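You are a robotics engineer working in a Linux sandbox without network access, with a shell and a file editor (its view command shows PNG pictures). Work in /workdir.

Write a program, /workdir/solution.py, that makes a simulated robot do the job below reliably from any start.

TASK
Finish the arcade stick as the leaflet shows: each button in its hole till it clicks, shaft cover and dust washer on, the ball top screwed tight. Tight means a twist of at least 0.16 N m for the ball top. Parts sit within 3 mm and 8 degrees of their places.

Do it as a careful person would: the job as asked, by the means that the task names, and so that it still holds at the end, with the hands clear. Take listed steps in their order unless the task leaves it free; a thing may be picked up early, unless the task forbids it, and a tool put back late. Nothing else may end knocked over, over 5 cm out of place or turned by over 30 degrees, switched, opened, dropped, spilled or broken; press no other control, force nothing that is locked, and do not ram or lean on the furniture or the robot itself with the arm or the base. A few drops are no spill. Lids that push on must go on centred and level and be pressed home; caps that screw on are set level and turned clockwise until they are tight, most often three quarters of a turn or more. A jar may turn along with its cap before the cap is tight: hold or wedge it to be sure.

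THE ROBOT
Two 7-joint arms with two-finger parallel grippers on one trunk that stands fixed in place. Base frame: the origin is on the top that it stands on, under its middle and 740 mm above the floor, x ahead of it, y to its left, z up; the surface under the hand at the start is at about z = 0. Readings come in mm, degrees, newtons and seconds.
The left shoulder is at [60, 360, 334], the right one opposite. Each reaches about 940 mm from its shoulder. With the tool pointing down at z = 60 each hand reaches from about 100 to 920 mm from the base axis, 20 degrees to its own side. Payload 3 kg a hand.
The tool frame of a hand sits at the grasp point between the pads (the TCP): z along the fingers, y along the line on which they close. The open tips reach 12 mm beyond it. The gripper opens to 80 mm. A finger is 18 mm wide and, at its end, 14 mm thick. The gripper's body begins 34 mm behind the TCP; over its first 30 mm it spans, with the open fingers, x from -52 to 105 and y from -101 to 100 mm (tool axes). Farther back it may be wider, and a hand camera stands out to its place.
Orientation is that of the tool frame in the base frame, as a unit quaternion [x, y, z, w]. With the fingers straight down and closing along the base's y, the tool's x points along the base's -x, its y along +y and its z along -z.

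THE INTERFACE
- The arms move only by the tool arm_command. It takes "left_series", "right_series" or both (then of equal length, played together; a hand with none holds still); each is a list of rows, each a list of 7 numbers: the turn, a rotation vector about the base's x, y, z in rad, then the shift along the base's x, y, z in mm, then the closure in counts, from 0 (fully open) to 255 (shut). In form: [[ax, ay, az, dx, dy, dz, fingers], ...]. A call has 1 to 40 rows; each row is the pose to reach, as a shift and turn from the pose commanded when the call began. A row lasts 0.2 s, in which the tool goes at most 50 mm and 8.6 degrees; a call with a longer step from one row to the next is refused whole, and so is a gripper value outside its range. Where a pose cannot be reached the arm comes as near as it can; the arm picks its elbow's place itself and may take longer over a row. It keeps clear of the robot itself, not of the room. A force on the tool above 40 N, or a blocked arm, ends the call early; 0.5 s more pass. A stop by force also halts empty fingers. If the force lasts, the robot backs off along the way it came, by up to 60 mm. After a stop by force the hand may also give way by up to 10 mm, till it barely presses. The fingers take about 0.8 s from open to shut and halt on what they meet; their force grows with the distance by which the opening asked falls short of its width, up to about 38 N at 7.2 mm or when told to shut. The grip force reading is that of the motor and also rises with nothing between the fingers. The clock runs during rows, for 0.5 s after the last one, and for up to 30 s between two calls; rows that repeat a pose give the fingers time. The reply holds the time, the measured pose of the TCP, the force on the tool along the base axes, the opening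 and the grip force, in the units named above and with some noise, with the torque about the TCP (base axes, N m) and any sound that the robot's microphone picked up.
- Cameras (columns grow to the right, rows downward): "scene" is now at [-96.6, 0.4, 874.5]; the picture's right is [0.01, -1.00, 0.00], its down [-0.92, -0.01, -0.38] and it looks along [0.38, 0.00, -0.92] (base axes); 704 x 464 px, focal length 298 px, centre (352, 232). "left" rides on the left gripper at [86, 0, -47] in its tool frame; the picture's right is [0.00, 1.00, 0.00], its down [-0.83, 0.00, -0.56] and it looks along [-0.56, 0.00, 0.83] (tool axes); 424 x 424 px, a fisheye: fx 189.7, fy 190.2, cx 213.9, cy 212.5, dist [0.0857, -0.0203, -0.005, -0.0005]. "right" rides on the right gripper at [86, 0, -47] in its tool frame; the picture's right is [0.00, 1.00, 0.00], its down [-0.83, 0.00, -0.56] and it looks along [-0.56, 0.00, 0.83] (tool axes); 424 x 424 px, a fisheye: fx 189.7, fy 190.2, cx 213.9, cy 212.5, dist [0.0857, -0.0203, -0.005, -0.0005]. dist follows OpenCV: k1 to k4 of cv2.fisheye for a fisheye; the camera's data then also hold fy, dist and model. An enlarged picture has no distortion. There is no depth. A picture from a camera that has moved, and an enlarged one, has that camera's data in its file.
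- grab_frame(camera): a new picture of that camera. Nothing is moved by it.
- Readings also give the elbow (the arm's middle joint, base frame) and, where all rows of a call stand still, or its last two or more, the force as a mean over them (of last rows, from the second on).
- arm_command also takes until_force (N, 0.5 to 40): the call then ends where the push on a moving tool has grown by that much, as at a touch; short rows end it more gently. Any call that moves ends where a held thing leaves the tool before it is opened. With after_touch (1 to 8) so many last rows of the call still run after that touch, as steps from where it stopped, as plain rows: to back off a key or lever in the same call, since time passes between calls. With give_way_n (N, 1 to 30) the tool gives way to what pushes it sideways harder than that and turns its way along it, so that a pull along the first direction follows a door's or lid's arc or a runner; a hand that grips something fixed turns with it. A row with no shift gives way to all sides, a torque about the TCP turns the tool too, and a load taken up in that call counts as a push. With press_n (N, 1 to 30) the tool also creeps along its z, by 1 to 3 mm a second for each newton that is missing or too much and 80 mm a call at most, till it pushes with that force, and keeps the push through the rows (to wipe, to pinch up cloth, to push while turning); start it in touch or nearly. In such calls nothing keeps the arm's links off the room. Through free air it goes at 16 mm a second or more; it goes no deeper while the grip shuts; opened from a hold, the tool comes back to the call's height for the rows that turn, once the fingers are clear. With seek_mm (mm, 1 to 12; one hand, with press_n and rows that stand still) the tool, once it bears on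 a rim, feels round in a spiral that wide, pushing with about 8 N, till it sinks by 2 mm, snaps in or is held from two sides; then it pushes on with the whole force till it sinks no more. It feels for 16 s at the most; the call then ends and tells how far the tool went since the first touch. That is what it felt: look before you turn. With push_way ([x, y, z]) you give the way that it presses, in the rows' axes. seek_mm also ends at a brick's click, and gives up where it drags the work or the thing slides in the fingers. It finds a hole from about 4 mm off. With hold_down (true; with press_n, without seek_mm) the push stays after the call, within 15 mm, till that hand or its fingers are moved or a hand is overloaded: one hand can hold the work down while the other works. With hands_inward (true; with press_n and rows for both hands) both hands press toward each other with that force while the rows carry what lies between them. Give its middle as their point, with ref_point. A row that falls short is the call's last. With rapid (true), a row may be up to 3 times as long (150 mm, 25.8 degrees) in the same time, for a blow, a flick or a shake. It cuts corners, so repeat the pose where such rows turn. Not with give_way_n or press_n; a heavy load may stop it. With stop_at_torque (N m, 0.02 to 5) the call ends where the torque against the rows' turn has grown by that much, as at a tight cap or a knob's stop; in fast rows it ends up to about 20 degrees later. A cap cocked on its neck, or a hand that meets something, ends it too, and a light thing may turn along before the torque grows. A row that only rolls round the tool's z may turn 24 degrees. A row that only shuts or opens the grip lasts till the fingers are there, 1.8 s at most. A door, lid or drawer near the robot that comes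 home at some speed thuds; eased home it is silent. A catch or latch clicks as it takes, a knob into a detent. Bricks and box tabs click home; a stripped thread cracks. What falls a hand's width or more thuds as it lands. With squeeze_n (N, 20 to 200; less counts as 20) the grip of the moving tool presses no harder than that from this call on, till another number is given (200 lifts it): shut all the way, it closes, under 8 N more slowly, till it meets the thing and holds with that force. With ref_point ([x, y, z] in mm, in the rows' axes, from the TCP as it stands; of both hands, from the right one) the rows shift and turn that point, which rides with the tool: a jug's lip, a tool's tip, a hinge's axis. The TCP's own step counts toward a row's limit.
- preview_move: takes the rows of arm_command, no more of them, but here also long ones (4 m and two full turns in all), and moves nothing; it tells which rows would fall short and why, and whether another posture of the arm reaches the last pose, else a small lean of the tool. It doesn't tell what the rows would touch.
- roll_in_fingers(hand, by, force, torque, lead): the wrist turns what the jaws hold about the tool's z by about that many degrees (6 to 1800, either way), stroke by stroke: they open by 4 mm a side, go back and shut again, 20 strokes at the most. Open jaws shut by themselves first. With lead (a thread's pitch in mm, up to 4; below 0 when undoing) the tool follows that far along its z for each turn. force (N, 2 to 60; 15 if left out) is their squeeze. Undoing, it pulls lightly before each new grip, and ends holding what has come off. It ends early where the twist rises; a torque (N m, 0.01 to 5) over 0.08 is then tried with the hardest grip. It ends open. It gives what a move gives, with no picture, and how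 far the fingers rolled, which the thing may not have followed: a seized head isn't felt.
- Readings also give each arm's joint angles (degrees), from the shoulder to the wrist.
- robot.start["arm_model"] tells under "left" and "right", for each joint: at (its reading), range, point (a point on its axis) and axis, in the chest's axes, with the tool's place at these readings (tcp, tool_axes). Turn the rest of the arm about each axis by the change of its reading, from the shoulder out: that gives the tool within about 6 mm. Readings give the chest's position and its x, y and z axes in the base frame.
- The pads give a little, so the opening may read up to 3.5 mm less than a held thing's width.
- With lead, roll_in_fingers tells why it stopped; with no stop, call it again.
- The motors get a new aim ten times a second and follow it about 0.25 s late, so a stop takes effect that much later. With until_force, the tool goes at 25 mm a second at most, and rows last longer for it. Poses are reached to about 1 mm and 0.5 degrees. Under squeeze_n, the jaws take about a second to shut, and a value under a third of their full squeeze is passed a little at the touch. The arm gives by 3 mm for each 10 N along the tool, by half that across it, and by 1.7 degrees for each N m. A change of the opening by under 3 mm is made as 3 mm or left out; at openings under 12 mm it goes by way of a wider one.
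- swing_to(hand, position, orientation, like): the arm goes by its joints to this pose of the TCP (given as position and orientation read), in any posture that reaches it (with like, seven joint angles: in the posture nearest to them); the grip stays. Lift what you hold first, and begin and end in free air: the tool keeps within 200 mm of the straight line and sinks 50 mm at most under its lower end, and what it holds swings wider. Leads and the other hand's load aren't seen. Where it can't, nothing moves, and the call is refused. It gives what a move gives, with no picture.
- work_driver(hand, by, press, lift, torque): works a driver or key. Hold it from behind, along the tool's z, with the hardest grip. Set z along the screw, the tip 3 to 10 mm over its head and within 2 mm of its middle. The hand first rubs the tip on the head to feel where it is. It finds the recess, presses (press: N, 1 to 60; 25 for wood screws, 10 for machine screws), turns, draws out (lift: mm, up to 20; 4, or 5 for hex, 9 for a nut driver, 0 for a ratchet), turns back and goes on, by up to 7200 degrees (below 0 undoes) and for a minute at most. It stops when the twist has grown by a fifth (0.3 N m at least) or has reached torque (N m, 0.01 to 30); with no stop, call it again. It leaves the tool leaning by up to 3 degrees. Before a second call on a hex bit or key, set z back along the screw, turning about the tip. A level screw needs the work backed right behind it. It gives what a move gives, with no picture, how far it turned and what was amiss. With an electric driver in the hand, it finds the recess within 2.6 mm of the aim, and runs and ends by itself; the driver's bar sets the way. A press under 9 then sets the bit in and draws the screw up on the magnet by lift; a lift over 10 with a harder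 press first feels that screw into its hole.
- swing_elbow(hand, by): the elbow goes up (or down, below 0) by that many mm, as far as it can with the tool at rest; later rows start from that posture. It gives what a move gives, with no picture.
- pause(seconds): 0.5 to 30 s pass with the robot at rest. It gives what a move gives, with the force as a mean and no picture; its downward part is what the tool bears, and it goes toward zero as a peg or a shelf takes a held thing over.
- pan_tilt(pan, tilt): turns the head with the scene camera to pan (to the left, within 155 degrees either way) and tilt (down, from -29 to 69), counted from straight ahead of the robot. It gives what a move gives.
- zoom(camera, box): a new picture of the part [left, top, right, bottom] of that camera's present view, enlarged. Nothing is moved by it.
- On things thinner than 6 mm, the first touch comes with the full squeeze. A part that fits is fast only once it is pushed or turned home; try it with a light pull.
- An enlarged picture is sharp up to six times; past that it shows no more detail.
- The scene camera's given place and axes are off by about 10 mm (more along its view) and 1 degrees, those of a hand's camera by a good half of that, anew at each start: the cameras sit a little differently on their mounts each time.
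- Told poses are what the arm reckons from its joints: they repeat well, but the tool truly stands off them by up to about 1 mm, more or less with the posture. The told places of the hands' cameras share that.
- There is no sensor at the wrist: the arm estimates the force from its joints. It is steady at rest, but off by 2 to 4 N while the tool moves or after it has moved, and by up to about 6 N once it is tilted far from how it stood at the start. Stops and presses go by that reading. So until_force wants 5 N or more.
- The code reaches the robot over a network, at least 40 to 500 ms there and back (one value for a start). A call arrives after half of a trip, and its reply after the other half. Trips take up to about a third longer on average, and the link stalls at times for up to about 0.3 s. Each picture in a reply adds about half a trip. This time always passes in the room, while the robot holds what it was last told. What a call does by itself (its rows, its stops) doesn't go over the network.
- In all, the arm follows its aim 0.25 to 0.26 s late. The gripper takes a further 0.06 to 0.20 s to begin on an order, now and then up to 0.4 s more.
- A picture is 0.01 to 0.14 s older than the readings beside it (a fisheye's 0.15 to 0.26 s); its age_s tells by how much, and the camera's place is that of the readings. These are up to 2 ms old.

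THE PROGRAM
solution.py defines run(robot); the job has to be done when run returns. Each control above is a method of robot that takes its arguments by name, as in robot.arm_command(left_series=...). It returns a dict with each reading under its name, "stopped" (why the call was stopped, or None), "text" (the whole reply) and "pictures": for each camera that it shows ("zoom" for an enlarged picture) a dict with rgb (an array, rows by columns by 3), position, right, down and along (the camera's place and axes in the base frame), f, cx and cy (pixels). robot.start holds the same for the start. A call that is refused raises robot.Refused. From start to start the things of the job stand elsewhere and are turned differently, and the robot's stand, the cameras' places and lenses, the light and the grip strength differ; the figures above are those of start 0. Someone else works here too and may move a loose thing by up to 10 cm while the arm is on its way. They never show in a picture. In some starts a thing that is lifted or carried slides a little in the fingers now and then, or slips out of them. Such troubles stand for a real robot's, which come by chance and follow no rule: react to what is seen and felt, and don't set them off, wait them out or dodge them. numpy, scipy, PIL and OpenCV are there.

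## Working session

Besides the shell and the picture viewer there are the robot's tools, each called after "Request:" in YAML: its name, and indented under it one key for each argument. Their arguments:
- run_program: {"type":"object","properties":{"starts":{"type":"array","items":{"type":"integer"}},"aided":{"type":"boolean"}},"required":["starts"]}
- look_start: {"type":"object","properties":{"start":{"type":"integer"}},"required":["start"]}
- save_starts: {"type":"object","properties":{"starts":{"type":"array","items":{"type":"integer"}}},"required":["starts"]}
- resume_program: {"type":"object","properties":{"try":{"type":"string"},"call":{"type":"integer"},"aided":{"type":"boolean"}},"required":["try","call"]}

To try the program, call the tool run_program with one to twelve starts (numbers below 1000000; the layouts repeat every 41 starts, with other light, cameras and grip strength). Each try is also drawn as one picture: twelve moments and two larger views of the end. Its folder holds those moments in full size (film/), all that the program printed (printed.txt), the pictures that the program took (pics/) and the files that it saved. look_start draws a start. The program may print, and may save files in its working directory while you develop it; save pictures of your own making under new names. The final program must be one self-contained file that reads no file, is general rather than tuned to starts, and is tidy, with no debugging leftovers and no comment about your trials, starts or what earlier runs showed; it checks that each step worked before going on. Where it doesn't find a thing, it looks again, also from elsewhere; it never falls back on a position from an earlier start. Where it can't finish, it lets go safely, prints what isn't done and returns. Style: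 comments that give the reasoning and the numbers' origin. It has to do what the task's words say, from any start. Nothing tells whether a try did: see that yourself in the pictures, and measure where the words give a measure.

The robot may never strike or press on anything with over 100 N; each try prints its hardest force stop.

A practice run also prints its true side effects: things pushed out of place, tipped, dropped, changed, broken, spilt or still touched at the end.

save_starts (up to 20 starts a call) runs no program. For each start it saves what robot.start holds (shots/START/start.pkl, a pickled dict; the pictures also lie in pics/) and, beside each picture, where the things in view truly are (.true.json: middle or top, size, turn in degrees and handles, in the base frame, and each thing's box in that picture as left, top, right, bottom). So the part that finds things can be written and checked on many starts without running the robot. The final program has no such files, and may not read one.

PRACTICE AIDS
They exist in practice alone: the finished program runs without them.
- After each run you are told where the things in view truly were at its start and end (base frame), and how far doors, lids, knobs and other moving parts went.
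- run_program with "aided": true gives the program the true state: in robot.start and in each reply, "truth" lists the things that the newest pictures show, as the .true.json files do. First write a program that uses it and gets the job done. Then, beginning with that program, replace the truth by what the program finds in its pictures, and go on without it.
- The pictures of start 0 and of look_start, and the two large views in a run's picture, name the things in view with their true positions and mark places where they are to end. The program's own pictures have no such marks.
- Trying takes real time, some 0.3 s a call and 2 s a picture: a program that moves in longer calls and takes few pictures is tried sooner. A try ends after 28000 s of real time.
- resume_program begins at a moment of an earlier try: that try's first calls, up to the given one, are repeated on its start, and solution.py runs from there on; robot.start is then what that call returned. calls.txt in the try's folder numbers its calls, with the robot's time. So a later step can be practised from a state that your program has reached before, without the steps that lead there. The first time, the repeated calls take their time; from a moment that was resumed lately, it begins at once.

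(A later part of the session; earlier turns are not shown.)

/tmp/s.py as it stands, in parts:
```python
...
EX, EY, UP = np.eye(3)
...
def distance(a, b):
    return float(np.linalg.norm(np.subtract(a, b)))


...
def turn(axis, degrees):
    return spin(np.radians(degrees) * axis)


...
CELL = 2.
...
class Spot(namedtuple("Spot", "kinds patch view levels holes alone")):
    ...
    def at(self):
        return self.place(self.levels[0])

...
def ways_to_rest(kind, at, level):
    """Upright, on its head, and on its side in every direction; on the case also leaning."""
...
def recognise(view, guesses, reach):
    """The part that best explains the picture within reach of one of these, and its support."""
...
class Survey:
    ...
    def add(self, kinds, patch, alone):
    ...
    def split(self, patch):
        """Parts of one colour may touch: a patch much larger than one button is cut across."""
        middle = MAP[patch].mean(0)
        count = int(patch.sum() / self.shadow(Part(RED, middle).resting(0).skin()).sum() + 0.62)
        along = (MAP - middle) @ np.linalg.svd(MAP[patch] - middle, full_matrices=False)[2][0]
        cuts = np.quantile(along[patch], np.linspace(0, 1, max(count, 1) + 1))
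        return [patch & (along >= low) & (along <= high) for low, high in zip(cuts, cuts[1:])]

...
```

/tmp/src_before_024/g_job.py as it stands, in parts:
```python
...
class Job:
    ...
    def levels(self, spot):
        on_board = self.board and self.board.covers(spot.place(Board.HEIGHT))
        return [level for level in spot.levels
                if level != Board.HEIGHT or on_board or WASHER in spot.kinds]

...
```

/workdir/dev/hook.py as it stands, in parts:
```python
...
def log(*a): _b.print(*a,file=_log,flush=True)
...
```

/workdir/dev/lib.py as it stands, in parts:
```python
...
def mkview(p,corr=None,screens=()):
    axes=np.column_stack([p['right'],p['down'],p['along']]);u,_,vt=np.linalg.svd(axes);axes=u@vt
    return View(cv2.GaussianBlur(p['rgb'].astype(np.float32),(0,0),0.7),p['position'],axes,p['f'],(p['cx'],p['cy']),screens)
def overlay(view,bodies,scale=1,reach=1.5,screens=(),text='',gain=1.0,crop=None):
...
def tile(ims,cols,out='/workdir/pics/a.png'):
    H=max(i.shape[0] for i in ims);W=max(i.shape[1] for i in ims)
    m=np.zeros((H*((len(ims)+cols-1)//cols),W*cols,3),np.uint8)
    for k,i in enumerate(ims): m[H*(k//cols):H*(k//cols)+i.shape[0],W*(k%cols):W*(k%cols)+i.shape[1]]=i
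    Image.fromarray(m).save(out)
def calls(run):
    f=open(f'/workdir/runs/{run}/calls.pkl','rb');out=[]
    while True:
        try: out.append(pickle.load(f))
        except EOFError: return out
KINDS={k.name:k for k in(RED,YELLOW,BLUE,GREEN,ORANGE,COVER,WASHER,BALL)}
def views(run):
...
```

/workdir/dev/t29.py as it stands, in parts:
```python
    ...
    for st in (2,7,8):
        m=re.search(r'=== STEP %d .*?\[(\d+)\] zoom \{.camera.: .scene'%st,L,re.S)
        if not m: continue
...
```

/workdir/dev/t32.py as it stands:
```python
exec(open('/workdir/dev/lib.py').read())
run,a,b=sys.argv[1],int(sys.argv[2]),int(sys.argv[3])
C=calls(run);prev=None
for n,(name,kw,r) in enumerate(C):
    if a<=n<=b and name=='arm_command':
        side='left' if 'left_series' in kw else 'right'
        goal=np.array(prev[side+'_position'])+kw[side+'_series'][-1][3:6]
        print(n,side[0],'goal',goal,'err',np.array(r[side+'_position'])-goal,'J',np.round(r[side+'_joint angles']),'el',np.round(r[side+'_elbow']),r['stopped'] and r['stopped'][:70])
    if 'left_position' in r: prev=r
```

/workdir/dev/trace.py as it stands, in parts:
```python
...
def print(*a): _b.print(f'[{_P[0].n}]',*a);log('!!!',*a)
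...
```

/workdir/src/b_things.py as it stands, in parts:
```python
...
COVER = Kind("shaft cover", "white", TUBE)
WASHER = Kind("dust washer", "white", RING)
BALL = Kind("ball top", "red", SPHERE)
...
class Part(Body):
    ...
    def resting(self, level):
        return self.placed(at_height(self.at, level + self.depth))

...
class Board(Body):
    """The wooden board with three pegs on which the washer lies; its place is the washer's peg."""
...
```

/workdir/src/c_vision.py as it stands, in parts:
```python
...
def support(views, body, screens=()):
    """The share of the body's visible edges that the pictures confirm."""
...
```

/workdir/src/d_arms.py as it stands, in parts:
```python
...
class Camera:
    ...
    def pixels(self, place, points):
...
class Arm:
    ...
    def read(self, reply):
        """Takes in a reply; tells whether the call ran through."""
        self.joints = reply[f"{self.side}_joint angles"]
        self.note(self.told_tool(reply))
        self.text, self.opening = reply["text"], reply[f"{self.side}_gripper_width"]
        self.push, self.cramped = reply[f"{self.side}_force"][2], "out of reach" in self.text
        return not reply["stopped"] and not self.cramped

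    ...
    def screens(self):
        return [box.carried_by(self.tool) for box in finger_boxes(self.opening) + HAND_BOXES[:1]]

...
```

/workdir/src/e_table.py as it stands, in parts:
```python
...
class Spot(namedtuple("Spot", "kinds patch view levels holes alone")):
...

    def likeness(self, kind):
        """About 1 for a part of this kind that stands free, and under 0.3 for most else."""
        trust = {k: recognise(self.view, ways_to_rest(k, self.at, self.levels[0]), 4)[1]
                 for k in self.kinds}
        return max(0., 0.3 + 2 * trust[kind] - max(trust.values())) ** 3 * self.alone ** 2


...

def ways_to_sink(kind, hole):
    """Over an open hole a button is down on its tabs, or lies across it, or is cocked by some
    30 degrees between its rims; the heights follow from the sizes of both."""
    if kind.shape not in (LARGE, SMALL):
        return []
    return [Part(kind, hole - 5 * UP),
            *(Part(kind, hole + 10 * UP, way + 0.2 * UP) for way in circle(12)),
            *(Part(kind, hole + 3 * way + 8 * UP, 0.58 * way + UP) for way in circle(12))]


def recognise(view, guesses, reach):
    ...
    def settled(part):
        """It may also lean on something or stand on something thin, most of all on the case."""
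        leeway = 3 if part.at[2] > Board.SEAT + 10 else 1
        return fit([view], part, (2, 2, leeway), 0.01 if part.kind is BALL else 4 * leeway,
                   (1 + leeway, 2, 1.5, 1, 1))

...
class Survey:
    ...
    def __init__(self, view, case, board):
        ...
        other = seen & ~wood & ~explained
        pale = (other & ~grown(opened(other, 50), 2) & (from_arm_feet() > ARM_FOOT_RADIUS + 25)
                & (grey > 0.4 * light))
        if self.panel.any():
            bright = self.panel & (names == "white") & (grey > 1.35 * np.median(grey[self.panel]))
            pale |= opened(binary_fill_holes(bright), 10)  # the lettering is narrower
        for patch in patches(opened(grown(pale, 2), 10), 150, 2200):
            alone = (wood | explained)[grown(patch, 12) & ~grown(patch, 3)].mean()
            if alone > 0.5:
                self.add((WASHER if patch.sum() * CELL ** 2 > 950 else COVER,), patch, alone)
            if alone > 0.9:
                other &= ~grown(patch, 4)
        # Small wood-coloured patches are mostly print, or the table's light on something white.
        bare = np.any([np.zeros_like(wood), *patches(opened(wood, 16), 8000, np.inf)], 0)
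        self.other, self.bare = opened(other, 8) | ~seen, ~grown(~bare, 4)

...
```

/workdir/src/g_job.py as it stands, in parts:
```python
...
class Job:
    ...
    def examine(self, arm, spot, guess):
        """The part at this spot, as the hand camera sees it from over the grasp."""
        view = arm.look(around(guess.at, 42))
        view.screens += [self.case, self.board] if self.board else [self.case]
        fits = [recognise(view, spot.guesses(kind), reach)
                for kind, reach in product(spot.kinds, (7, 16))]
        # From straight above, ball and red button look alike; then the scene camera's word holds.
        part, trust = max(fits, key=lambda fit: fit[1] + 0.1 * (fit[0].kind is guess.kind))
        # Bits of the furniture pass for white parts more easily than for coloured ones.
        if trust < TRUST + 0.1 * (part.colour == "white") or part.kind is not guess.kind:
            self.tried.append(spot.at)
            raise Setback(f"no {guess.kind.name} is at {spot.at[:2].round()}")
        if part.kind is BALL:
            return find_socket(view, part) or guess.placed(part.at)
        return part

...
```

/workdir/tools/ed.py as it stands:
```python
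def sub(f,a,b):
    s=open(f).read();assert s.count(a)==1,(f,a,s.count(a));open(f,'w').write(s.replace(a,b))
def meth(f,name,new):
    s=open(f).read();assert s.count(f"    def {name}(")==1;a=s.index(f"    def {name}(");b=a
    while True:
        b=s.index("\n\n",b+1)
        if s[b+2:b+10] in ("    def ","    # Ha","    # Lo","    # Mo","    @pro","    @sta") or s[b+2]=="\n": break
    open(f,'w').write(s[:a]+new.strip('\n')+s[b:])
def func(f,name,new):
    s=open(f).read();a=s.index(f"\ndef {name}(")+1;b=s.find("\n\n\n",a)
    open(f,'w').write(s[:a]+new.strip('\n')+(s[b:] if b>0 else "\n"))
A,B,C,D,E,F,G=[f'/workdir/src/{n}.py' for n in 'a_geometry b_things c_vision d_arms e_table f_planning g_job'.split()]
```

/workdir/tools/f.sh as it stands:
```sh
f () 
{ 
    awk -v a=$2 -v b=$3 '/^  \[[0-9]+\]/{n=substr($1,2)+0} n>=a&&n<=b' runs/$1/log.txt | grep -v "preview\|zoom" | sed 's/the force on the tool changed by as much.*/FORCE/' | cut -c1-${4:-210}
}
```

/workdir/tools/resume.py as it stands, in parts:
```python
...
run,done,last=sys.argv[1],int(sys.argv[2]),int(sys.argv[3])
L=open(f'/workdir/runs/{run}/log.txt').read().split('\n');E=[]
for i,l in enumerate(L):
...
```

```bash
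cd /workdir; . tools/f.sh; f 042_start95 330 440 220 | grep -v "PROSP\|swi " | head -70; echo ....; f 042_start95 950 1000 260 | grep -v PROSP; grep "preview" runs/042_start95/log.txt | awk '{n=substr($1,2)+0} n>=960&&n<=975' | cut -c1-220
```

```text
CASE [320.16  34.86  52.5 ] -89.54 moved [-0.45 -0.19 -0.  ] support 0.74
SEATED shaft cover 0.39 off [-0.47 -0.21  0.  ] true tilt 0
=== STEP 8 dust washer
  [333] 570.5s arm r 7  at [312.4, 112.4, 299.8] f [0.8, -0.8, 0.3] tz 0.07 w 22.2 
  [334] 575.4s arm r 21  at [330.3, -659.7, 400.0] f [0.5, -0.8, 0.3] tz 0.09 w 22.2 
  [335] 576.7s arm r 3  at [329.8, -658.9, 400.2] f [1.1, -1.2, 1.0] tz 0.09 w 22.2 
SURVEY bal(472,241) dus(332,275) board [331.2  275.44  -0.  ]
LOCATE [331.53 275.38  23.  ] 2.13 alone 1.0 [22.0, 10.0, 0]
CHOOSE right [331.53 275.38  31.  ] yaw 105 pitch 0.0 cost 12.5 best 10.7 crowd 0.0 way [399, 135, 91]
  [340] 588.5s arm r 12  at [331.6, 275.1, 135.2] f [-0.2, -0.7, 1.6] tz 0.0 w 47.2 
  [341] 591.1s arm r 5 {'until_force': 12} at [331.9, 275.4, 91.2] f [1.3, -1.7, 0.1] tz 0.06 w 47.2 
EXAMINE dust washer spot off [-1.47 -0.62  0.  ] true tilt 0 | found dust washer [332.49 275.69  22.88] tilt 0.3 off [-0.51 -0.31 -0.12] true tilt 0 [('dus', 7, 0.94), ('dus', 16, 0.94)]
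CHOOSE right [332.49 275.69  30.88] yaw 105 pitch 0.0 cost 4.4 best 4.4 crowd 0.0 way [135, 135, 90]
  [344] 594.5s arm r 6  at [333.0, 275.5, 56.2] f [-1.0, -1.5, 2.2] tz -0.04 w 47.2 
  [345] 597.2s arm r 10 {'until_force': 8} at [332.1, 275.9, 30.8] f [0.8, -1.6, 0.5] tz 0.07 w 47.2 
  [346] 598.6s arm r 1 {'squeeze_n': 20} at [332.0, 275.9, 30.7] f [0.9, -1.5, 0.6] tz 0.06 w 36.2 
  [347] 600.1s arm r 4  at [331.9, 276.2, 55.6] f [0.7, -2.4, -0.5] tz 0.07 w 36.2 
  [348] 601.5s arm r 5  at [332.0, 275.0, 89.6] f [0.5, -0.5, 0.7] tz 0.13 w 24.4 stopped in row 4 (right hand): the held thing left the tool; the commanded pose is now the measured one
!!! Setback: a move was stopped
  [349] 602.3s arm l 1  at [329.5, 659.6, 400.1] f [1.0, 0.5, -0.4] tz -0.19 w 0.0 
  [350] 603.2s arm r 1  at [332.1, 275.1, 89.6] f [0.5, -1.1, 1.0] tz 0.13 w 0.0 
=== STEP 8 dust washer
  [352] 606.0s arm r 8  at [331.6, 275.0, 300.2] f [1.0, -1.2, 0.2] tz 0.03 w 0.0 
  [353] 611.5s arm r 24  at [330.3, -659.4, 399.7] f [2.0, 0.6, 1.8] tz -0.03 w 0.0 
  [354] 612.7s arm r 3  at [329.9, -659.4, 399.8] f [2.0, 0.5, 1.7] tz -0.02 w 0.0 
SURVEY bal(472,241) board [331.2  275.44  -0.  ]
CHOOSE left [490.   0. 300.] yaw -180 pitch 0.0 cost 0.0 best 0.0 crowd 0.0 way [399, 300, 300]
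  [361] 623.2s arm l 8  at [490.6, -0.2, 299.6] f [-0.8, -0.3, 0.0] tz 0.0 w 80.0 
  [362] 624.4s arm l 3  at [489.5, 0.0, 300.6] f [0.1, -0.1, -0.1] tz -0.08 w 80.0 
CHOOSE left [330.   0. 300.] yaw -180 pitch 0.0 cost 0.0 best 0.0 crowd 0.0 way [300, 300, 300]
  [365] 627.3s arm l 7  at [330.2, 1.3, 299.8] f [1.4, -0.2, -0.9] tz 0.01 w 80.0 
  [366] 628.5s arm l 3  at [330.2, -1.2, 299.7] f [2.5, -0.1, -0.7] tz -0.04 w 80.0 
CHOOSE left [490. 280. 300.] yaw -135 pitch 0.0 cost 4.5 best 4.5 crowd 0.0 way [299, 300, 300]
  [369] 632.1s arm l 11  at [489.7, 280.5, 299.8] f [-0.3, -0.8, -1.4] tz -0.19 w 80.0 
  [370] 633.4s arm l 3  at [490.4, 280.4, 300.8] f [-1.2, 0.6, -2.0] tz -0.2 w 80.0 
LOCATE [338.41 278.88  23.  ] 1.07 alone 1.0 [22.0, 10.0, 0]
CHOOSE left [339.21 277.48  31.49] yaw -60 pitch 33.0 cost 23.2 best 13.0 crowd 0.0 way [300, 135, 85]
  [373] 639.2s arm l 14  at [364.0, 232.3, 134.6] f [-1.7, -2.1, -1.6] tz -0.23 w 47.5 
  [374] 642.4s arm l 6 {'until_force': 12} at [349.4, 261.4, 86.0] f [-2.2, -2.0, -2.0] tz -0.25 w 47.5 
EXAMINE dust washer spot off [-1.59 -1.12  0.  ] true tilt 39 | found dust washer [341.96 280.77  23.03] tilt 0.2 off [1.96 0.77 0.03] true tilt 39 [('dus', 7, 0.38), ('dus', 16, 0.33)]
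!!! Setback: no dust washer is at [338. 279.]
  [376] 643.7s arm l 1  at [349.4, 261.3, 86.0] f [-2.1, -2.1, -2.1] tz -0.24 w 47.5 
  [377] 644.5s arm r 1  at [329.5, -659.3, 400.1] f [-0.4, -0.7, 1.2] tz 0.02 w 0.0 
=== STEP 8 dust washer
  [379] 646.9s arm l 6  at [386.5, 196.7, 200.4] f [-1.7, -3.9, -2.0] tz -0.36 w 47.5 
  [380] 650.6s arm l 15  at [329.7, 660.2, 399.1] f [-1.1, -0.2, -1.5] tz -0.07 w 47.5 
  [381] 651.8s arm l 3  at [329.9, 659.1, 400.3] f [0.3, 0.0, -0.9] tz -0.09 w 47.5 
SURVEY bal(472,241) board [331.2  275.44  -0.  ]
CHOOSE left [490.   0. 300.] yaw -180 pitch 0.0 cost 5.0 best 0.0 crowd 0.0 way [399, 300, 300]
  [387] 660.0s arm l 8  at [490.1, 0.1, 300.3] f [-0.6, -1.2, -0.5] tz -0.16 w 79.5 
  [388] 661.2s arm l 3  at [490.1, 0.2, 300.2] f [-0.4, -1.4, -0.4] tz -0.16 w 79.5 
CHOOSE left [330.   0. 300.] yaw -180 pitch 0.0 cost 5.0 best 0.0 crowd 0.0 way [300, 300, 300]
  [391] 664.0s arm l 7  at [330.2, -0.0, 299.7] f [0.3, -0.6, -0.4] tz -0.22 w 79.5 
  [392] 665.3s arm l 3  at [330.1, -0.1, 299.6] f [1.0, 0.0, -2.1] tz -0.16 w 79.5 
CHOOSE left [490. 280. 300.] yaw -135 pitch 0.0 cost 9.5 best 4.5 crowd 0.0 way [299, 300, 300]
  [395] 668.9s arm l 11  at [489.3, 280.1, 300.7] f [1.2, -0.6, 0.3] tz -0.17 w 79.5 
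  [396] 670.2s arm l 3  at [490.6, 280.1, 299.7] f [1.8, -0.3, -0.8] tz -0.17 w 79.5 
LOCATE [321.96 154.83  53.5 ] 0.13 alone 1.0 [52.5]
  [399] 678.2s arm l 24  at [329.7, 658.9, 400.1] f [0.8, -1.8, -0.1] tz -0.04 w 79.5 
  [400] 679.5s arm l 3  at [329.4, 660.0, 400.1] f [0.0, -1.7, -0.6] tz -0.07 w 79.5 
CHOOSE right [321.96 154.83  66.  ] yaw 45 pitch 0.0 cost 62.6 best 56.7 crowd 0.0 way [399, 135, 126]
  [403] 686.3s arm r 11  at [322.3, 154.5, 135.0] f [0.2, -1.1, 1.9] tz 0.09 w 47.9 
  [404] 687.5s arm r 3 {'until_force': 12} at [322.4, 154.6, 126.2] f [0.4, -1.4, 2.7] tz 0.08 w 47.9 
EXAMINE dust washer spot off [ -18.04 -125.17   30.5 ] true tilt 39 | found dust washer [324.69 161.25  61.1 ] tilt 19.6 off [ -15.31 -118.75   38.1 ] true tilt 39 [('dus', 7, 0.19), ('dus', 16, 0.18)]
!!! Setback: no dust washer is at [322. 155.]
  [406] 689.0s arm l 1  at [329.4, 660.0, 400.1] f [0.1, -1.3, -1.0] tz -0.08 w 79.5 
  [407] 689.8s arm r 1  at [322.4, 154.6, 126.2] f [0.4, -1.5, 2.6] tz 0.09 w 47.9 
=== STEP 8 dust washer
  [409] 692.4s arm r 7  at [321.8, 154.5, 299.5] f [-1.0, -1.1, 0.6] tz 0.12 w 47.9 
  [410] 697.4s arm r 22  at [330.3, -659.4, 400.3] f [-0.4, -1.0, 0.7] tz -0.02 w 47.9 
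....
  [950] 1630.7s arm l 4  at [498.0, 194.7, 134.8] f [4.0, 4.5, 1.0] tz -0.43 w 47.9 
  [951] 1633.6s arm l 5 {'until_force': 12} at [497.7, 193.6, 85.4] f [3.5, 2.6, 0.4] tz -0.39 w 47.9 
EXAMINE dust washer spot off [177.62 -97.1    0.  ] true tilt 39 | found dust washer [519.76 178.64  10.97] tilt 0.1 off [ 179.76 -101.36  -12.03] true tilt 39 [('dus', 7, 0.17), ('dus', 16, 0.18)]
!!! Setback: no dust washer is at [518. 183.]
  [953] 1634.8s arm l 1  at [497.7, 193.6, 85.4] f [3.5, 2.3, 0.5] tz -0.38 w 47.9 
  [954] 1635.7s arm r 1  at [329.5, -659.9, 400.3] f [-1.4, -1.1, 0.5] tz -0.03 w 80.0 
=== STEP 8 dust washer
  [956] 1638.8s arm l 8  at [497.6, 193.9, 299.4] f [3.7, 2.3, -0.2] tz -0.31 w 47.9 
  [957] 1639.9s arm l 34  at [495.8, 202.4, 300.6] f [2.2, 2.8, 0.3] tz -0.31 w 47.9 left hand out of reach, approached as far as the arm can: row 2 (row 2: joint 3, 5 at its end (1 is at the shoulder); short by 8.0 mm and 4.0 degrees)
  [958] 1640.8s swi l 0 {'hand': 'left', 'by': 300} at [495.9, 202.2, 300.5] f [3.1, 2.5, 0.3] tz -0.29 w 47.9 left hand out of reach, approached as far as the arm can: row 1
  [959] 1641.7s arm l 34  at [495.9, 205.1, 300.3] f [1.9, 2.2, -1.0] tz -0.27 w 47.9 left hand out of reach, approached as far as the arm can: row 1 (row 1: joint 3, 5 at its end (1 is at the shoulder); short by 3.0 mm and 2.0 degrees)
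!!! Setback: a move was stopped
  [964] 1644.9s arm l 6 {'until_force': 8} at [517.8, 184.8, 299.5] f [3.8, 1.0, -0.1] tz -0.41 w 47.9 
  [973] 1647.3s arm l 3 {'until_force': 8} at [517.8, 185.9, 299.5] f [2.6, 2.5, -1.0] tz -0.43 w 47.9 
  [982] 1650.6s arm l 3 {'until_force': 8} at [518.6, 185.2, 299.5] f [3.2, 1.9, -0.7] tz -0.24 w 47.9 
LOOSENED left [518.6 185.2 299.5] [-146.0, 2.0, 161.6, 124.7, -164.0, -22.5, -24.4]
  [983] 1651.4s arm l 1  at [518.6, 185.3, 299.4] f [3.2, 1.9, -0.5] tz -0.23 w 47.9 
  [984] 1652.3s arm r 1  at [329.5, -660.0, 400.3] f [-0.3, -0.8, 0.2] tz 0.01 w 80.0 
=== STEP 8 dust washer
!!! Setback: the left arm has no free way back
  [999] 1656.3s arm l 3 {'until_force': 8} at [518.7, 185.3, 299.4] f [3.0, 2.0, -0.4] tz -0.23 w 47.9 
  [960] preview l left hand would fall short: row 1 (row 1: joint 3, 5 at its end (1 is at the shoulder); short by 22.0 mm and 1.0 degrees; another posture of the arm r
  [961] preview l left hand would fall short: row 1 (row 1: joint 3, 5 at its end (1 is at the shoulder); short by 11.0 mm and 1.0 degrees; another posture of the arm r
  [962] preview l left hand would fall short: row 1 (row 1: joint 3, 5 at its end (1 is at the shoulder); short by 20.0 mm and 1.0 degrees; another posture of the arm r
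  [963] preview l every row is in reach
  [965] preview l left hand would fall short: row 1 (row 1: joint 3, 5 at its end (1 is at the shoulder); short by 32.0 mm and 1.0 degrees; another posture of the arm r
  [966] preview l left hand would fall short: row 1 (row 1: joint 3, 5 at its end (1 is at the shoulder); short by 31.0 mm and 1.0 degrees; another posture of the arm r
  [967] preview l left hand would fall short: row 1 (row 1: joint 3, 5 at its end (1 is at the shoulder); short by 31.0 mm and 1.0 degrees; another posture of the arm r
  [968] preview l left hand would fall short: row 1 (row 1: joint 3, 5 at its end (1 is at the shoulder); short by 31.0 mm and 1.0 degrees; another posture of the arm r
  [969] preview l left hand would fall short: row 1 (row 1: joint 3, 5 at its end (1 is at the shoulder); short by 31.0 mm and 1.0 degrees; another posture of the arm r
  [970] preview l left hand would fall short: row 1 (row 1: joint 3, 5 at its end (1 is at the shoulder); short by 31.0 mm and 1.0 degrees; another posture of the arm r
  [971] preview l left hand would fall short: row 1 (row 1: joint 3, 5 at its end (1 is at the shoulder); short by 21.0 mm and 1.0 degrees; another posture of the arm r
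  [972] preview l every row is in reach
  [974] preview l left hand would fall short: row 1 (row 1: joint 3, 5 at its end (1 is at the shoulder); short by 22.0 mm and 1.0 degrees; another posture of the arm r
  [975] preview l left hand would fall short: row 1 (row 1: joint 3, 5 at its end (1 is at the shoulder); short by 21.0 mm and 1.0 degrees; another posture of the arm r
```

```bash
cd /workdir; ls runs/042_start95/v3[4-9]*.jpg runs/042_start95/v4[0-4]*.jpg; cat tools/mont.py; . tools/f.sh; f 042_start97 340 356 220
```

```text
runs/042_start95/v342.jpg
runs/042_start95/v375.jpg
runs/042_start95/v405.jpg
runs/042_start95/v432.jpg
import sys
from PIL import Image, ImageDraw
def mont(files,out,cols=2,w=None):
    ims=[Image.open(f).convert('RGB') for f in files]
    if w: ims=[i.resize((w,int(i.height*w/i.width)),Image.LANCZOS) for i in ims]
    W=max(i.width for i in ims);H=max(i.height for i in ims)
    rows=(len(ims)+cols-1)//cols
    m=Image.new('RGB',(W*cols,H*rows))
    for k,i in enumerate(ims):
        m.paste(i,(W*(k%cols),H*(k//cols)))
        p=files[k].split('/')
        ImageDraw.Draw(m).text((W*(k%cols)+3,H*(k//cols)+3),(p[-3]+'/' if len(p)>2 else '')+p[-1],fill=(255,255,0))
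    m.save(out)
if __name__=='__main__':
    mont(sys.argv[4:],sys.argv[1],int(sys.argv[2]),int(sys.argv[3]) or None)
  [340] 643.6s arm r 11  at [293.2, 188.2, 135.0] f [0.1, 0.5, -0.5] tz 0.13 w 47.8 
  [341] 646.4s arm r 5 {'until_force': 12} at [293.5, 188.4, 91.9] f [-1.8, -0.5, -1.5] tz 0.11 w 47.8 
EXAMINE dust washer spot off [-0.38 -0.41  0.  ] true tilt 0 | found dust washer [293.75 190.13  22.99] tilt 0.1 off [-0.25 -0.87 -0.01] true tilt 0 [('dus', 7, 0.96), ('dus', 16, 0.96)]
CHOOSE right [293.75 190.03  31.  ] yaw 90 pitch -3.0 cost 3.8 best 2.7 crowd 0.0 way [135, 135, 90]
  [344] 650.4s arm r 6  at [294.0, 189.9, 55.3] f [-0.1, -0.6, -0.7] tz 0.06 w 47.8 
  [345] 653.2s arm r 10 {'until_force': 8} at [294.4, 190.5, 31.3] f [-0.8, 0.8, 0.8] tz 0.01 w 47.8 
  [346] 654.7s arm r 1 {'squeeze_n': 20} at [294.4, 190.6, 31.2] f [-0.8, 0.8, 0.8] tz 0.01 w 36.5 
  [347] 656.4s arm r 4  at [293.6, 190.7, 56.5] f [-1.2, -2.4, -0.2] tz -0.02 w 36.5 
  [348] 658.2s arm r 5  at [295.1, 188.8, 91.1] f [-1.6, -0.9, -1.6] tz 0.0 w 36.5 
CHOOSE right [311.63  12.86  76.92] yaw 90 pitch -2.8 cost 1.7 best 1.7 crowd 0.0 way [108, 124, 124]
  [350] 660.2s arm r 3  at [295.2, 188.5, 107.9] f [0.5, -0.5, 0.4] tz -0.03 w 36.5 
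  [351] 662.2s arm r 7  at [307.4, 54.7, 120.6] f [-0.9, -0.8, 0.4] tz 0.02 w 12.8 stopped in row 5 (right hand): the held thing left the tool; the commanded pose is now the measured one
!!! Setback: a move was stopped
  [352] 663.2s arm l 1  at [330.5, 660.0, 399.9] f [-1.7, -0.5, -0.5] tz 0.14 w 0.0 
  [353] 664.1s arm r 1  at [307.5, 54.6, 120.5] f [-0.5, -0.4, -0.8] tz 0.02 w 0.0 
=== STEP 8 dust washer
  [355] 666.2s arm r 3  at [307.3, 54.4, 135.3] f [-1.8, -0.4, -0.8] tz -0.03 w 0.0 
  [356] 668.2s arm r 6  at [420.2, 55.0, 134.5] f [-2.7, -1.1, 0.4] tz 0.02 w 0.0 
```

```bash
cd /workdir; cat > dev/t33.py <<'E'
exec(open('/workdir/dev/lib.py').read())
C=calls('042_start95');V=views('042_start95')
ims=[]
for n in (355,):
    for m in range(n-2,n+3):
        if C[m][0]=='zoom':
            v=mkview(C[m][2]['pictures']['zoom']);c=v.pixels(np.array([[340,280,23.]]))[0]
            ims.append(cv2.resize(cv2.getRectSubPix(np.clip(v.rgb,0,255).astype(np.uint8),(110,110),(float(c[0]),float(c[1]))),(424,424),interpolation=cv2.INTER_CUBIC));break
for n in (371,375,432): ims.append(V[n]['rgb'])
tile(ims,4)
E
python3 dev/t33.py; python3 dev/t32.py 042_start95 880 960 | cut -c1-150
```

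```text
880 l goal [329.7 659.8 400.2] err [ 0.1 -0.1  0. ] J [-50. -28.   2. 137.   1.  71. -29.] el [ 14. 300. 652.] None
881 r goal [491.6 209.3  85.5] err [0. 0. 0.] J [ 60.  49.  -0.  84. -45.  56. -62.] el [ 207. -106.  478.] None
883 r goal [491.6 209.3 135. ] err [ 0.   0.  -0.1] J [ 60.  44.   0.  85. -44.  59. -64.] el [ 200. -118.  503.] None
884 r goal [ 329.66 -659.49  400.  ] err [ 0.34 -0.01 -0.1 ] J [ -1. -37. -38. 136. -22.  76.  -8.] el [ -79. -408.  626.] None
885 r goal [ 329.66 -659.49  400.  ] err [ 0.44  0.09 -0.2 ] J [ -1. -37. -38. 136. -22.  76.  -8.] el [ -79. -408.  626.] None
892 l goal [490.   0. 300.] err [-0.2  0.1 -0.2] J [  39.    4.    0.  118.   -0.   58. -140.] el [141. 293. 643.] None
893 l goal [490.   0. 300.] err [-0.3  0.2 -0.5] J [  39.    4.    0.  119.   -0.   57. -140.] el [140. 293. 644.] None
896 l goal [330.   0. 300.] err [0.2 0.4 0.9] J [  45.  -15.    8.  140.    2.   55. -129.] el [ 50. 354. 660.] None
897 l goal [330.   0. 300.] err [ 0.4 -0.8 -0.5] J [  45.  -14.    8.  140.    3.   55. -129.] el [ 52. 352. 660.] None
900 l goal [490. 280. 300.] err [ 0.   0.7 -0.4] J [  22.  -17.  -11.  142.   -4.   55. -121.] el [ 52. 381. 660.] None
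901 l goal [490. 280. 300.] err [ 0.1 -0.3  0.5] J [  22.  -17.  -11.  142.   -4.   55. -121.] el [ 51. 381. 660.] None
904 l goal [329.66 659.49 400.  ] err [-0.66  0.11 -0.3 ] J [-29. -29. -17. 136.  -8.  72. -21.] el [-26. 340. 649.] None
905 l goal [329.66 659.49 400.  ] err [ 0.44 -0.19  0.3 ] J [-29. -29. -16. 136.  -8.  72. -20.] el [-26. 340. 649.] None
908 r goal [330. 280. 300.] err [-0.1  0.2 -0.2] J [  61.   28.    8.   84.   -4.   68. -111.] el [ 157. -161.  575.] None
909 r goal [330. 280. 300.] err [0.1 0.  0. ] J [  61.   28.    7.   84.   -4.   68. -111.] el [ 157. -162.  575.] None
912 r goal [ 490. -280.  300.] err [-0.6 -0.6  0.3] J [  33.  -18.  -22.  142.   -8.   55. -118.] el [  55. -399.  658.] None
913 r goal [ 490. -280.  300.] err [ 0.6  0.5 -0.6] J [  33.  -18.  -22.  142.   -8.   55. -118.] el [  56. -399.  658.] None
916 r goal [ 329.66 -659.49  400.  ] err [-0.16  0.19  0.1 ] J [-21. -31. -23. 136. -12.  73. -18.] el [ -41. -356.  645.] None
917 r goal [ 329.66 -659.49  400.  ] err [-0.06 -0.31  0.3 ] J [-21. -31. -23. 136. -12.  73. -17.] el [ -40. -355.  645.] None
920 l goal [ 330. -280.  300.] err [0.7 0.2 0.5] J [  61.   28.    7.   85.   -4.   68. -110.] el [156. 163. 576.] None
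921 l goal [ 330. -280.  300.] err [-0.5  0.1  0.3] J [  61.   28.    7.   84.   -4.   68. -111.] el [156. 161. 575.] None
924 l goal [329.66 659.49 400.  ] err [-0.46  0.61 -0.8 ] J [ -7. -34. -34. 136. -19.  75. -11.] el [-67. 391. 633.] None
925 l goal [329.66 659.49 400.  ] err [ 0.84 -0.59  0.5 ] J [ -7. -34. -34. 136. -19.  75. -10.] el [-67. 391. 633.] None
929 r goal [ 490. -560.  300.] err [ 0.5  0.5 -0.3] J [ -21.  -10.   -3.  135.   -1.   55. -159.] el [  81. -374.  660.] None
930 r goal [ 490. -560.  300.] err [-0.8 -0.5 -0.4] J [ -21.  -10.   -4.  136.   -0.   55. -160.] el [  80. -374.  660.] None
933 r goal [ 330. -560.  300.] err [0.3 0.4 0.5] J [ -34.  -37.   -3.  158.   -2.   59. -125.] el [ -44. -294.  636.] None
934 r goal [ 330. -560.  300.] err [0.4 0.4 0.3] J [ -34.  -37.   -2.  158.   -2.   59. -125.] el [ -44. -295.  637.] None
937 r goal [ 329.66 -659.49  400.  ] err [-0.06 -0.41 -0.6 ] J [-60. -28.  10. 137.   5.  72. -32.] el [  34. -284.  651.] None
938 r goal [ 329.66 -659.49  400.  ] err [-0.16 -0.41  0.3 ] J [-60. -28.  10. 136.   5.  72. -33.] el [  34. -284.  651.] None
941 l goal [490. 560. 300.] err [-0.3  0.   0.5] J [ -20.  -10.   -5.  135.   -1.   55. -159.] el [ 80. 374. 660.] None
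942 l goal [490. 560. 300.] err [-0.7  0.3 -0.8] J [ -20.  -11.   -5.  136.   -1.   54. -159.] el [ 79. 374. 660.] None
945 l goal [330. 560. 300.] err [ 0.9 -0.2  0.3] J [-59. -39.  22. 158.  16.  60.  40.] el [ 13. 224. 627.] None
946 l goal [330. 560. 300.] err [ 0.1 -0.2  0.2] J [-59. -39.  22. 158.  16.  60.  41.] el [ 13. 223. 627.] None
949 l goal [489.81 212.35 143.24] err [0.19 0.15 0.56] J [ -33.   10.   43.  142. -141.    5.  -46.] el [186. 373. 635.] None
950 l goal [498.38 194.26 135.56] err [-0.38  0.44 -0.76] J [ -43.   20.   54.  138. -154.    4.  -52.] el [218. 417. 614.] None
951 l goal [498.2  194.11  84.86] err [-0.5  -0.51  0.54] J [ -44.   32.   52.  138. -152.   13.  -62.] el [256. 457. 576.] None
953 l goal [497.7 193.6  85.4] err [0. 0. 0.] J [ -44.   32.   52.  138. -152.   13.  -62.] el [256. 457. 576.] None
954 r goal [ 329.5 -659.9  400.3] err [0. 0. 0.] J [-62. -28.  12. 136.   6.  72. -34.] el [  37. -282.  650.] None
956 l goal [497.7 193.6 300. ] err [-0.1  0.3 -0.6] J [-132.    6.  147.  129. -165.  -22.  -28.] el [117. 364. 656.] None
957 l goal [329.66 659.49 400.  ] err [ 166.14 -457.09  -99.4 ] J [-146.    6.  160.  129. -165.  -23.  -24.] el [111. 359. 657.] None
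959 l goal [329.66 659.49 400.  ] err [ 166.24 -454.39  -99.7 ] J [-148.    6.  162.  129. -165.  -23.  -24.] el [110. 359. 657.] None
```

View /workdir/pics/a.png

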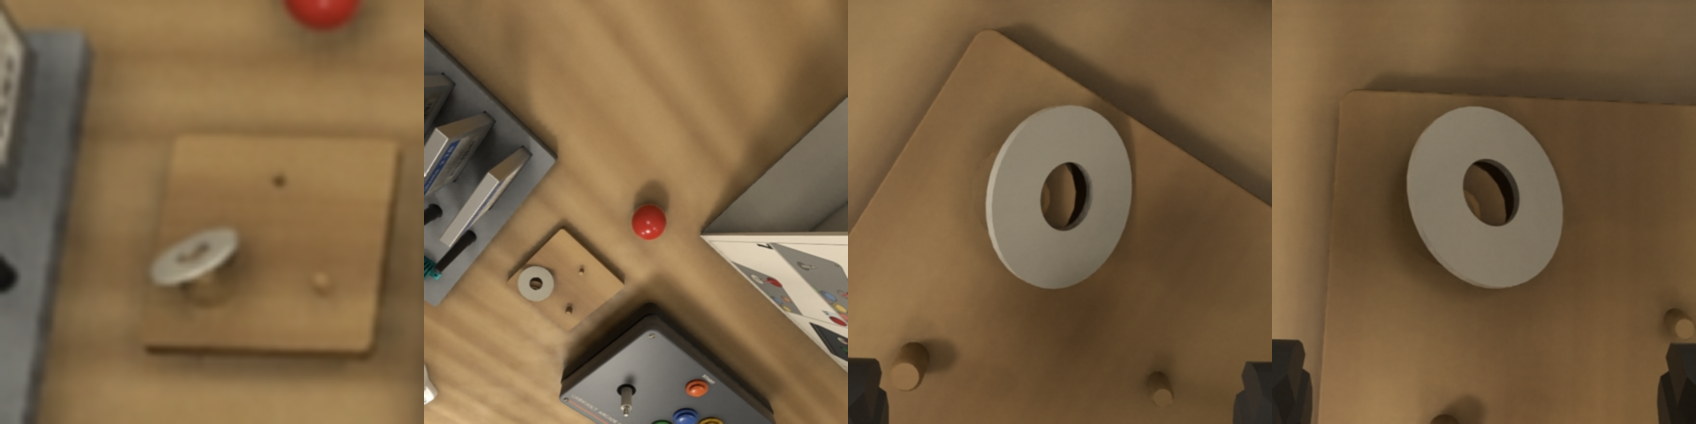

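```bash
cd /workdir; python3 - <<'E'
exec(open('/workdir/tools/ed.py').read())
sub(E,'''    def likeness(self, kind):
        """About 1 for a part of this kind that stands free, and under 0.3 for most else."""
        trust = {k: recognise(self.view, ways_to_rest(k, self.at, self.levels[0]), 4)[1]
                 for k in self.kinds}
''','''    def leaning(self, view, kind, reach):
        """The part that fits best if it leans on something. With so much freedom anything fits
        better, so 0.1 is taken off its support."""
        part, trust = recognise(view, ways_to_lean(kind, self.at, self.levels[-1]), reach)
        return part, trust - 0.1

    def likeness(self, kind):
        """About 1 for a part of this kind that stands free, and under 0.3 for most else."""
        trust = {k: recognise(self.view, ways_to_rest(k, self.at, self.levels[0]), 4)[1]
                 for k in self.kinds}
        if kind is WASHER:  # the others look much the same when they lean
            trust[kind] = max(trust[kind], self.leaning(self.view, kind, 6)[1])
''')
sub(E,'''def ways_to_sink(kind, hole):''','''def ways_to_lean(kind, at, level):
    """At every slant; what props it up may also lift it a little."""
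    tilts = (25, 45, 65) if kind.shape.bore else (30, 60, 120, 150)
    return [Part(kind, at, turn(UP, yaw) @ turn(EY, tilt) @ UP).resting(level + 5)
            for yaw, tilt in product(range(0, 360, 30), tilts)]


def ways_to_sink(kind, hole):''')
sub(E,'''        """It may also lean on something or stand on something thin, most of all on the case."""
        leeway = 3 if part.at[2] > Board.SEAT + 10 else 1
''','''        """One that leans, or is among the things on the case, has more play."""
        leeway = 3 if part.at[2] > Board.SEAT + 10 or 10 < part.tilt % 90 < 80 else 1
''')
sub(E,'''            if alone > 0.5:
                self.add((WASHER if patch.sum() * CELL ** 2 > 950 else COVER,), patch, alone)
''','''            if alone > 0.5:  # a washer that leans looks as small as the cover
                small = patch.sum() * CELL ** 2 < 950 and COVER in self.loose
                self.add((COVER if small else WASHER,), patch, alone)
''')
sub(G,'''                for kind, reach in product(spot.kinds, (7, 16))]
''','''                for kind, reach in product(spot.kinds, (7, 16))]
        if max(trust for _, trust in fits) < 0.65 and guess.kind is not BALL:
            fits.append(spot.leaning(view, guess.kind, 12))
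''')
E
cat > dev/t34.py <<'E'
exec(open('/workdir/dev/lib.py').read())
import re,time
ims=[]
for run in sys.argv[1:]:
    V=views(run);log=open(f'runs/{run}/log.txt').read().split('\n');n=0;loc=None
    for l in log:
        m=re.match(r'  \[(\d+)\]',l)
        if m: n=int(m[1])
        if l.startswith('LOCATE'): loc=np.array(re.search(r'\[([^\]]*)\]',l)[1].split(),float);lv=eval(l[l.rindex('['):])
        if l.startswith('EXAMINE'):
            ts=[float(x) for x in re.findall(r"\d, (0\.\d+)\)",l)]
            if max(ts)>=0.65: continue
            kind=KINDS[' '.join(l.split()[1:3])]
            if kind is BALL: continue
            v=V[n]['view'];v.screens.append(V[n]['case']);t=time.process_time()
            part,tr=recognise(v,ways_to_lean(kind,loc,lv[-1]),12)
            T=[o for o in V[n]['truth'] or [] if kind.name in o['name']]
            o=T and min(T,key=lambda o:distance(o['centre'],part.at))
            print(run,n,kind.name,'rest',max(ts),'lean',round(tr,2),'tilt',round(part.tilt),'| true',o and (np.round(part.at-o['centre'],1),o['tilt']),round(time.process_time()-t,1),'s')
            ims.append(overlay(v,[part],text=f'{run} {n}\n{tr:.2f}',crop=200))
tile(ims[:48],8)
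E
python3 dev/t34.py $(ls runs | grep "^04[12]\|^036")
```

```text
036_start46 263 green button rest 0.58 lean 0.41 tilt 123 | true (array([-7.6,  1.1, 10.3]), 0) 0.8 s
036_start46 441 shaft cover rest 0.46 lean 0.42 tilt 46 | true (array([-2. , -2.6,  4.5]), 0) 0.4 s
036_start47 495 shaft cover rest 0.37 lean 0.45 tilt 24 | true (array([-8.3, -2.3,  6. ]), 0) 0.3 s
036_start47 933 dust washer rest 0.26 lean 0.36 tilt 65 | true (array([124.5, 312.7,  21.6]), 0) 0.5 s
036_start47 1010 dust washer rest 0.2 lean 0.29 tilt 45 | true (array([ 200. , -329.4,   18.1]), 0) 0.5 s
036_start47 1086 dust washer rest 0.19 lean 0.23 tilt 23 | true (array([-57.6, 381.1,  13.1]), 0) 0.5 s
036_start47 1154 dust washer rest 0.26 lean 0.45 tilt 73 | true (array([128.7, 311.9,  21.5]), 0) 0.5 s
036_start56 326 orange button rest 0.53 lean 0.59 tilt 120 | true (array([-19.6,   6.6,  13.5]), 52) 1.0 s
036_start56 336 orange button rest 0.55 lean 0.57 tilt 154 | true (array([ 1.1, -0.3, 12.7]), 52) 1.0 s
036_start56 357 orange button rest 0.58 lean 0.66 tilt 127 | true (array([ -9.1, -13.2,  13.2]), 52) 1.0 s
036_start56 362 orange button rest 0.62 lean 0.59 tilt 124 | true (array([ -2.8, -15. ,  13.3]), 52) 1.0 s
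036_start56 372 orange button rest 0.56 lean 0.6 tilt 126 | true (array([ -1.6, -11.8,  12.9]), 52) 1.0 s
036_start56 390 orange button rest 0.54 lean 0.46 tilt 116 | true (array([-11.9,   3.9,  13.8]), 52) 1.0 s
036_start57 554 dust washer rest 0.59 lean 0.77 tilt 26 | true (array([ 0.1, -3.3,  4.1]), 25) 0.5 s
041_start82 168 blue button rest 0.04 lean 0.08 tilt 30 | true (array([ -2.5, -89.8,  10.4]), 0) 0.8 s
041_start86 138 yellow button rest 0.62 lean 0.73 tilt 160 | true (array([-2.2, -2.1, 13.3]), 12) 0.7 s
041_start86 303 red button rest 0.0 lean 0.0 tilt 60 | true (array([45.5, 42. , 10.3]), 0) 0.9 s
041_start93 355 orange button rest 0.63 lean 0.46 tilt 36 | true (array([ 3.1, -1.1,  9.3]), 0) 1.0 s
042_start94 242 green button rest 0.64 lean 0.52 tilt 152 | true (array([-4.3, -5.5,  8.5]), 0) 0.8 s
042_start95 375 dust washer rest 0.38 lean 0.93 tilt 38 | true (array([ 0.1, -0.3, -1.7]), 39) 0.5 s
042_start95 405 dust washer rest 0.19 lean 0.31 tilt 45 | true (array([ -15.9, -124. ,   48.6]), 39) 0.5 s
042_start95 432 dust washer rest 0.47 lean 0.98 tilt 38 | true (array([-0. , -0. , -1.6]), 39) 0.5 s
042_start95 507 dust washer rest 0.24 lean 0.34 tilt 60 | true (array([ -20.6, -132.2,   52.2]), 39) 0.5 s
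042_start95 583 dust washer rest 0.25 lean 0.34 tilt 42 | true (array([-5.9, -4. , -3.9]), 39) 0.5 s
042_start95 655 dust washer rest 0.05 lean 0.06 tilt 64 | true (array([127.8, 233.3,  -0.5]), 39) 0.5 s
042_start95 730 dust washer rest 0.25 lean 0.84 tilt 38 | true (array([-0.8,  2.7, -3.3]), 39) 0.5 s
042_start95 804 dust washer rest 0.11 lean 0.12 tilt 46 | true (array([ -19.2, -126.3,   48.7]), 39) 0.5 s
042_start95 879 dust washer rest 0.2 lean 0.25 tilt 62 | true (array([179.4, -85.5,  -0.4]), 39) 0.5 s
042_start95 952 dust washer rest 0.18 lean 0.25 tilt 63 | true (array([179.1, -93.4,  -0.3]), 39) 0.5 s
042_start96 60 red button rest 0.0 lean 0.0 tilt 120 | true (array([-60.7, -51.8,  10. ]), 0) 0.8 s
```

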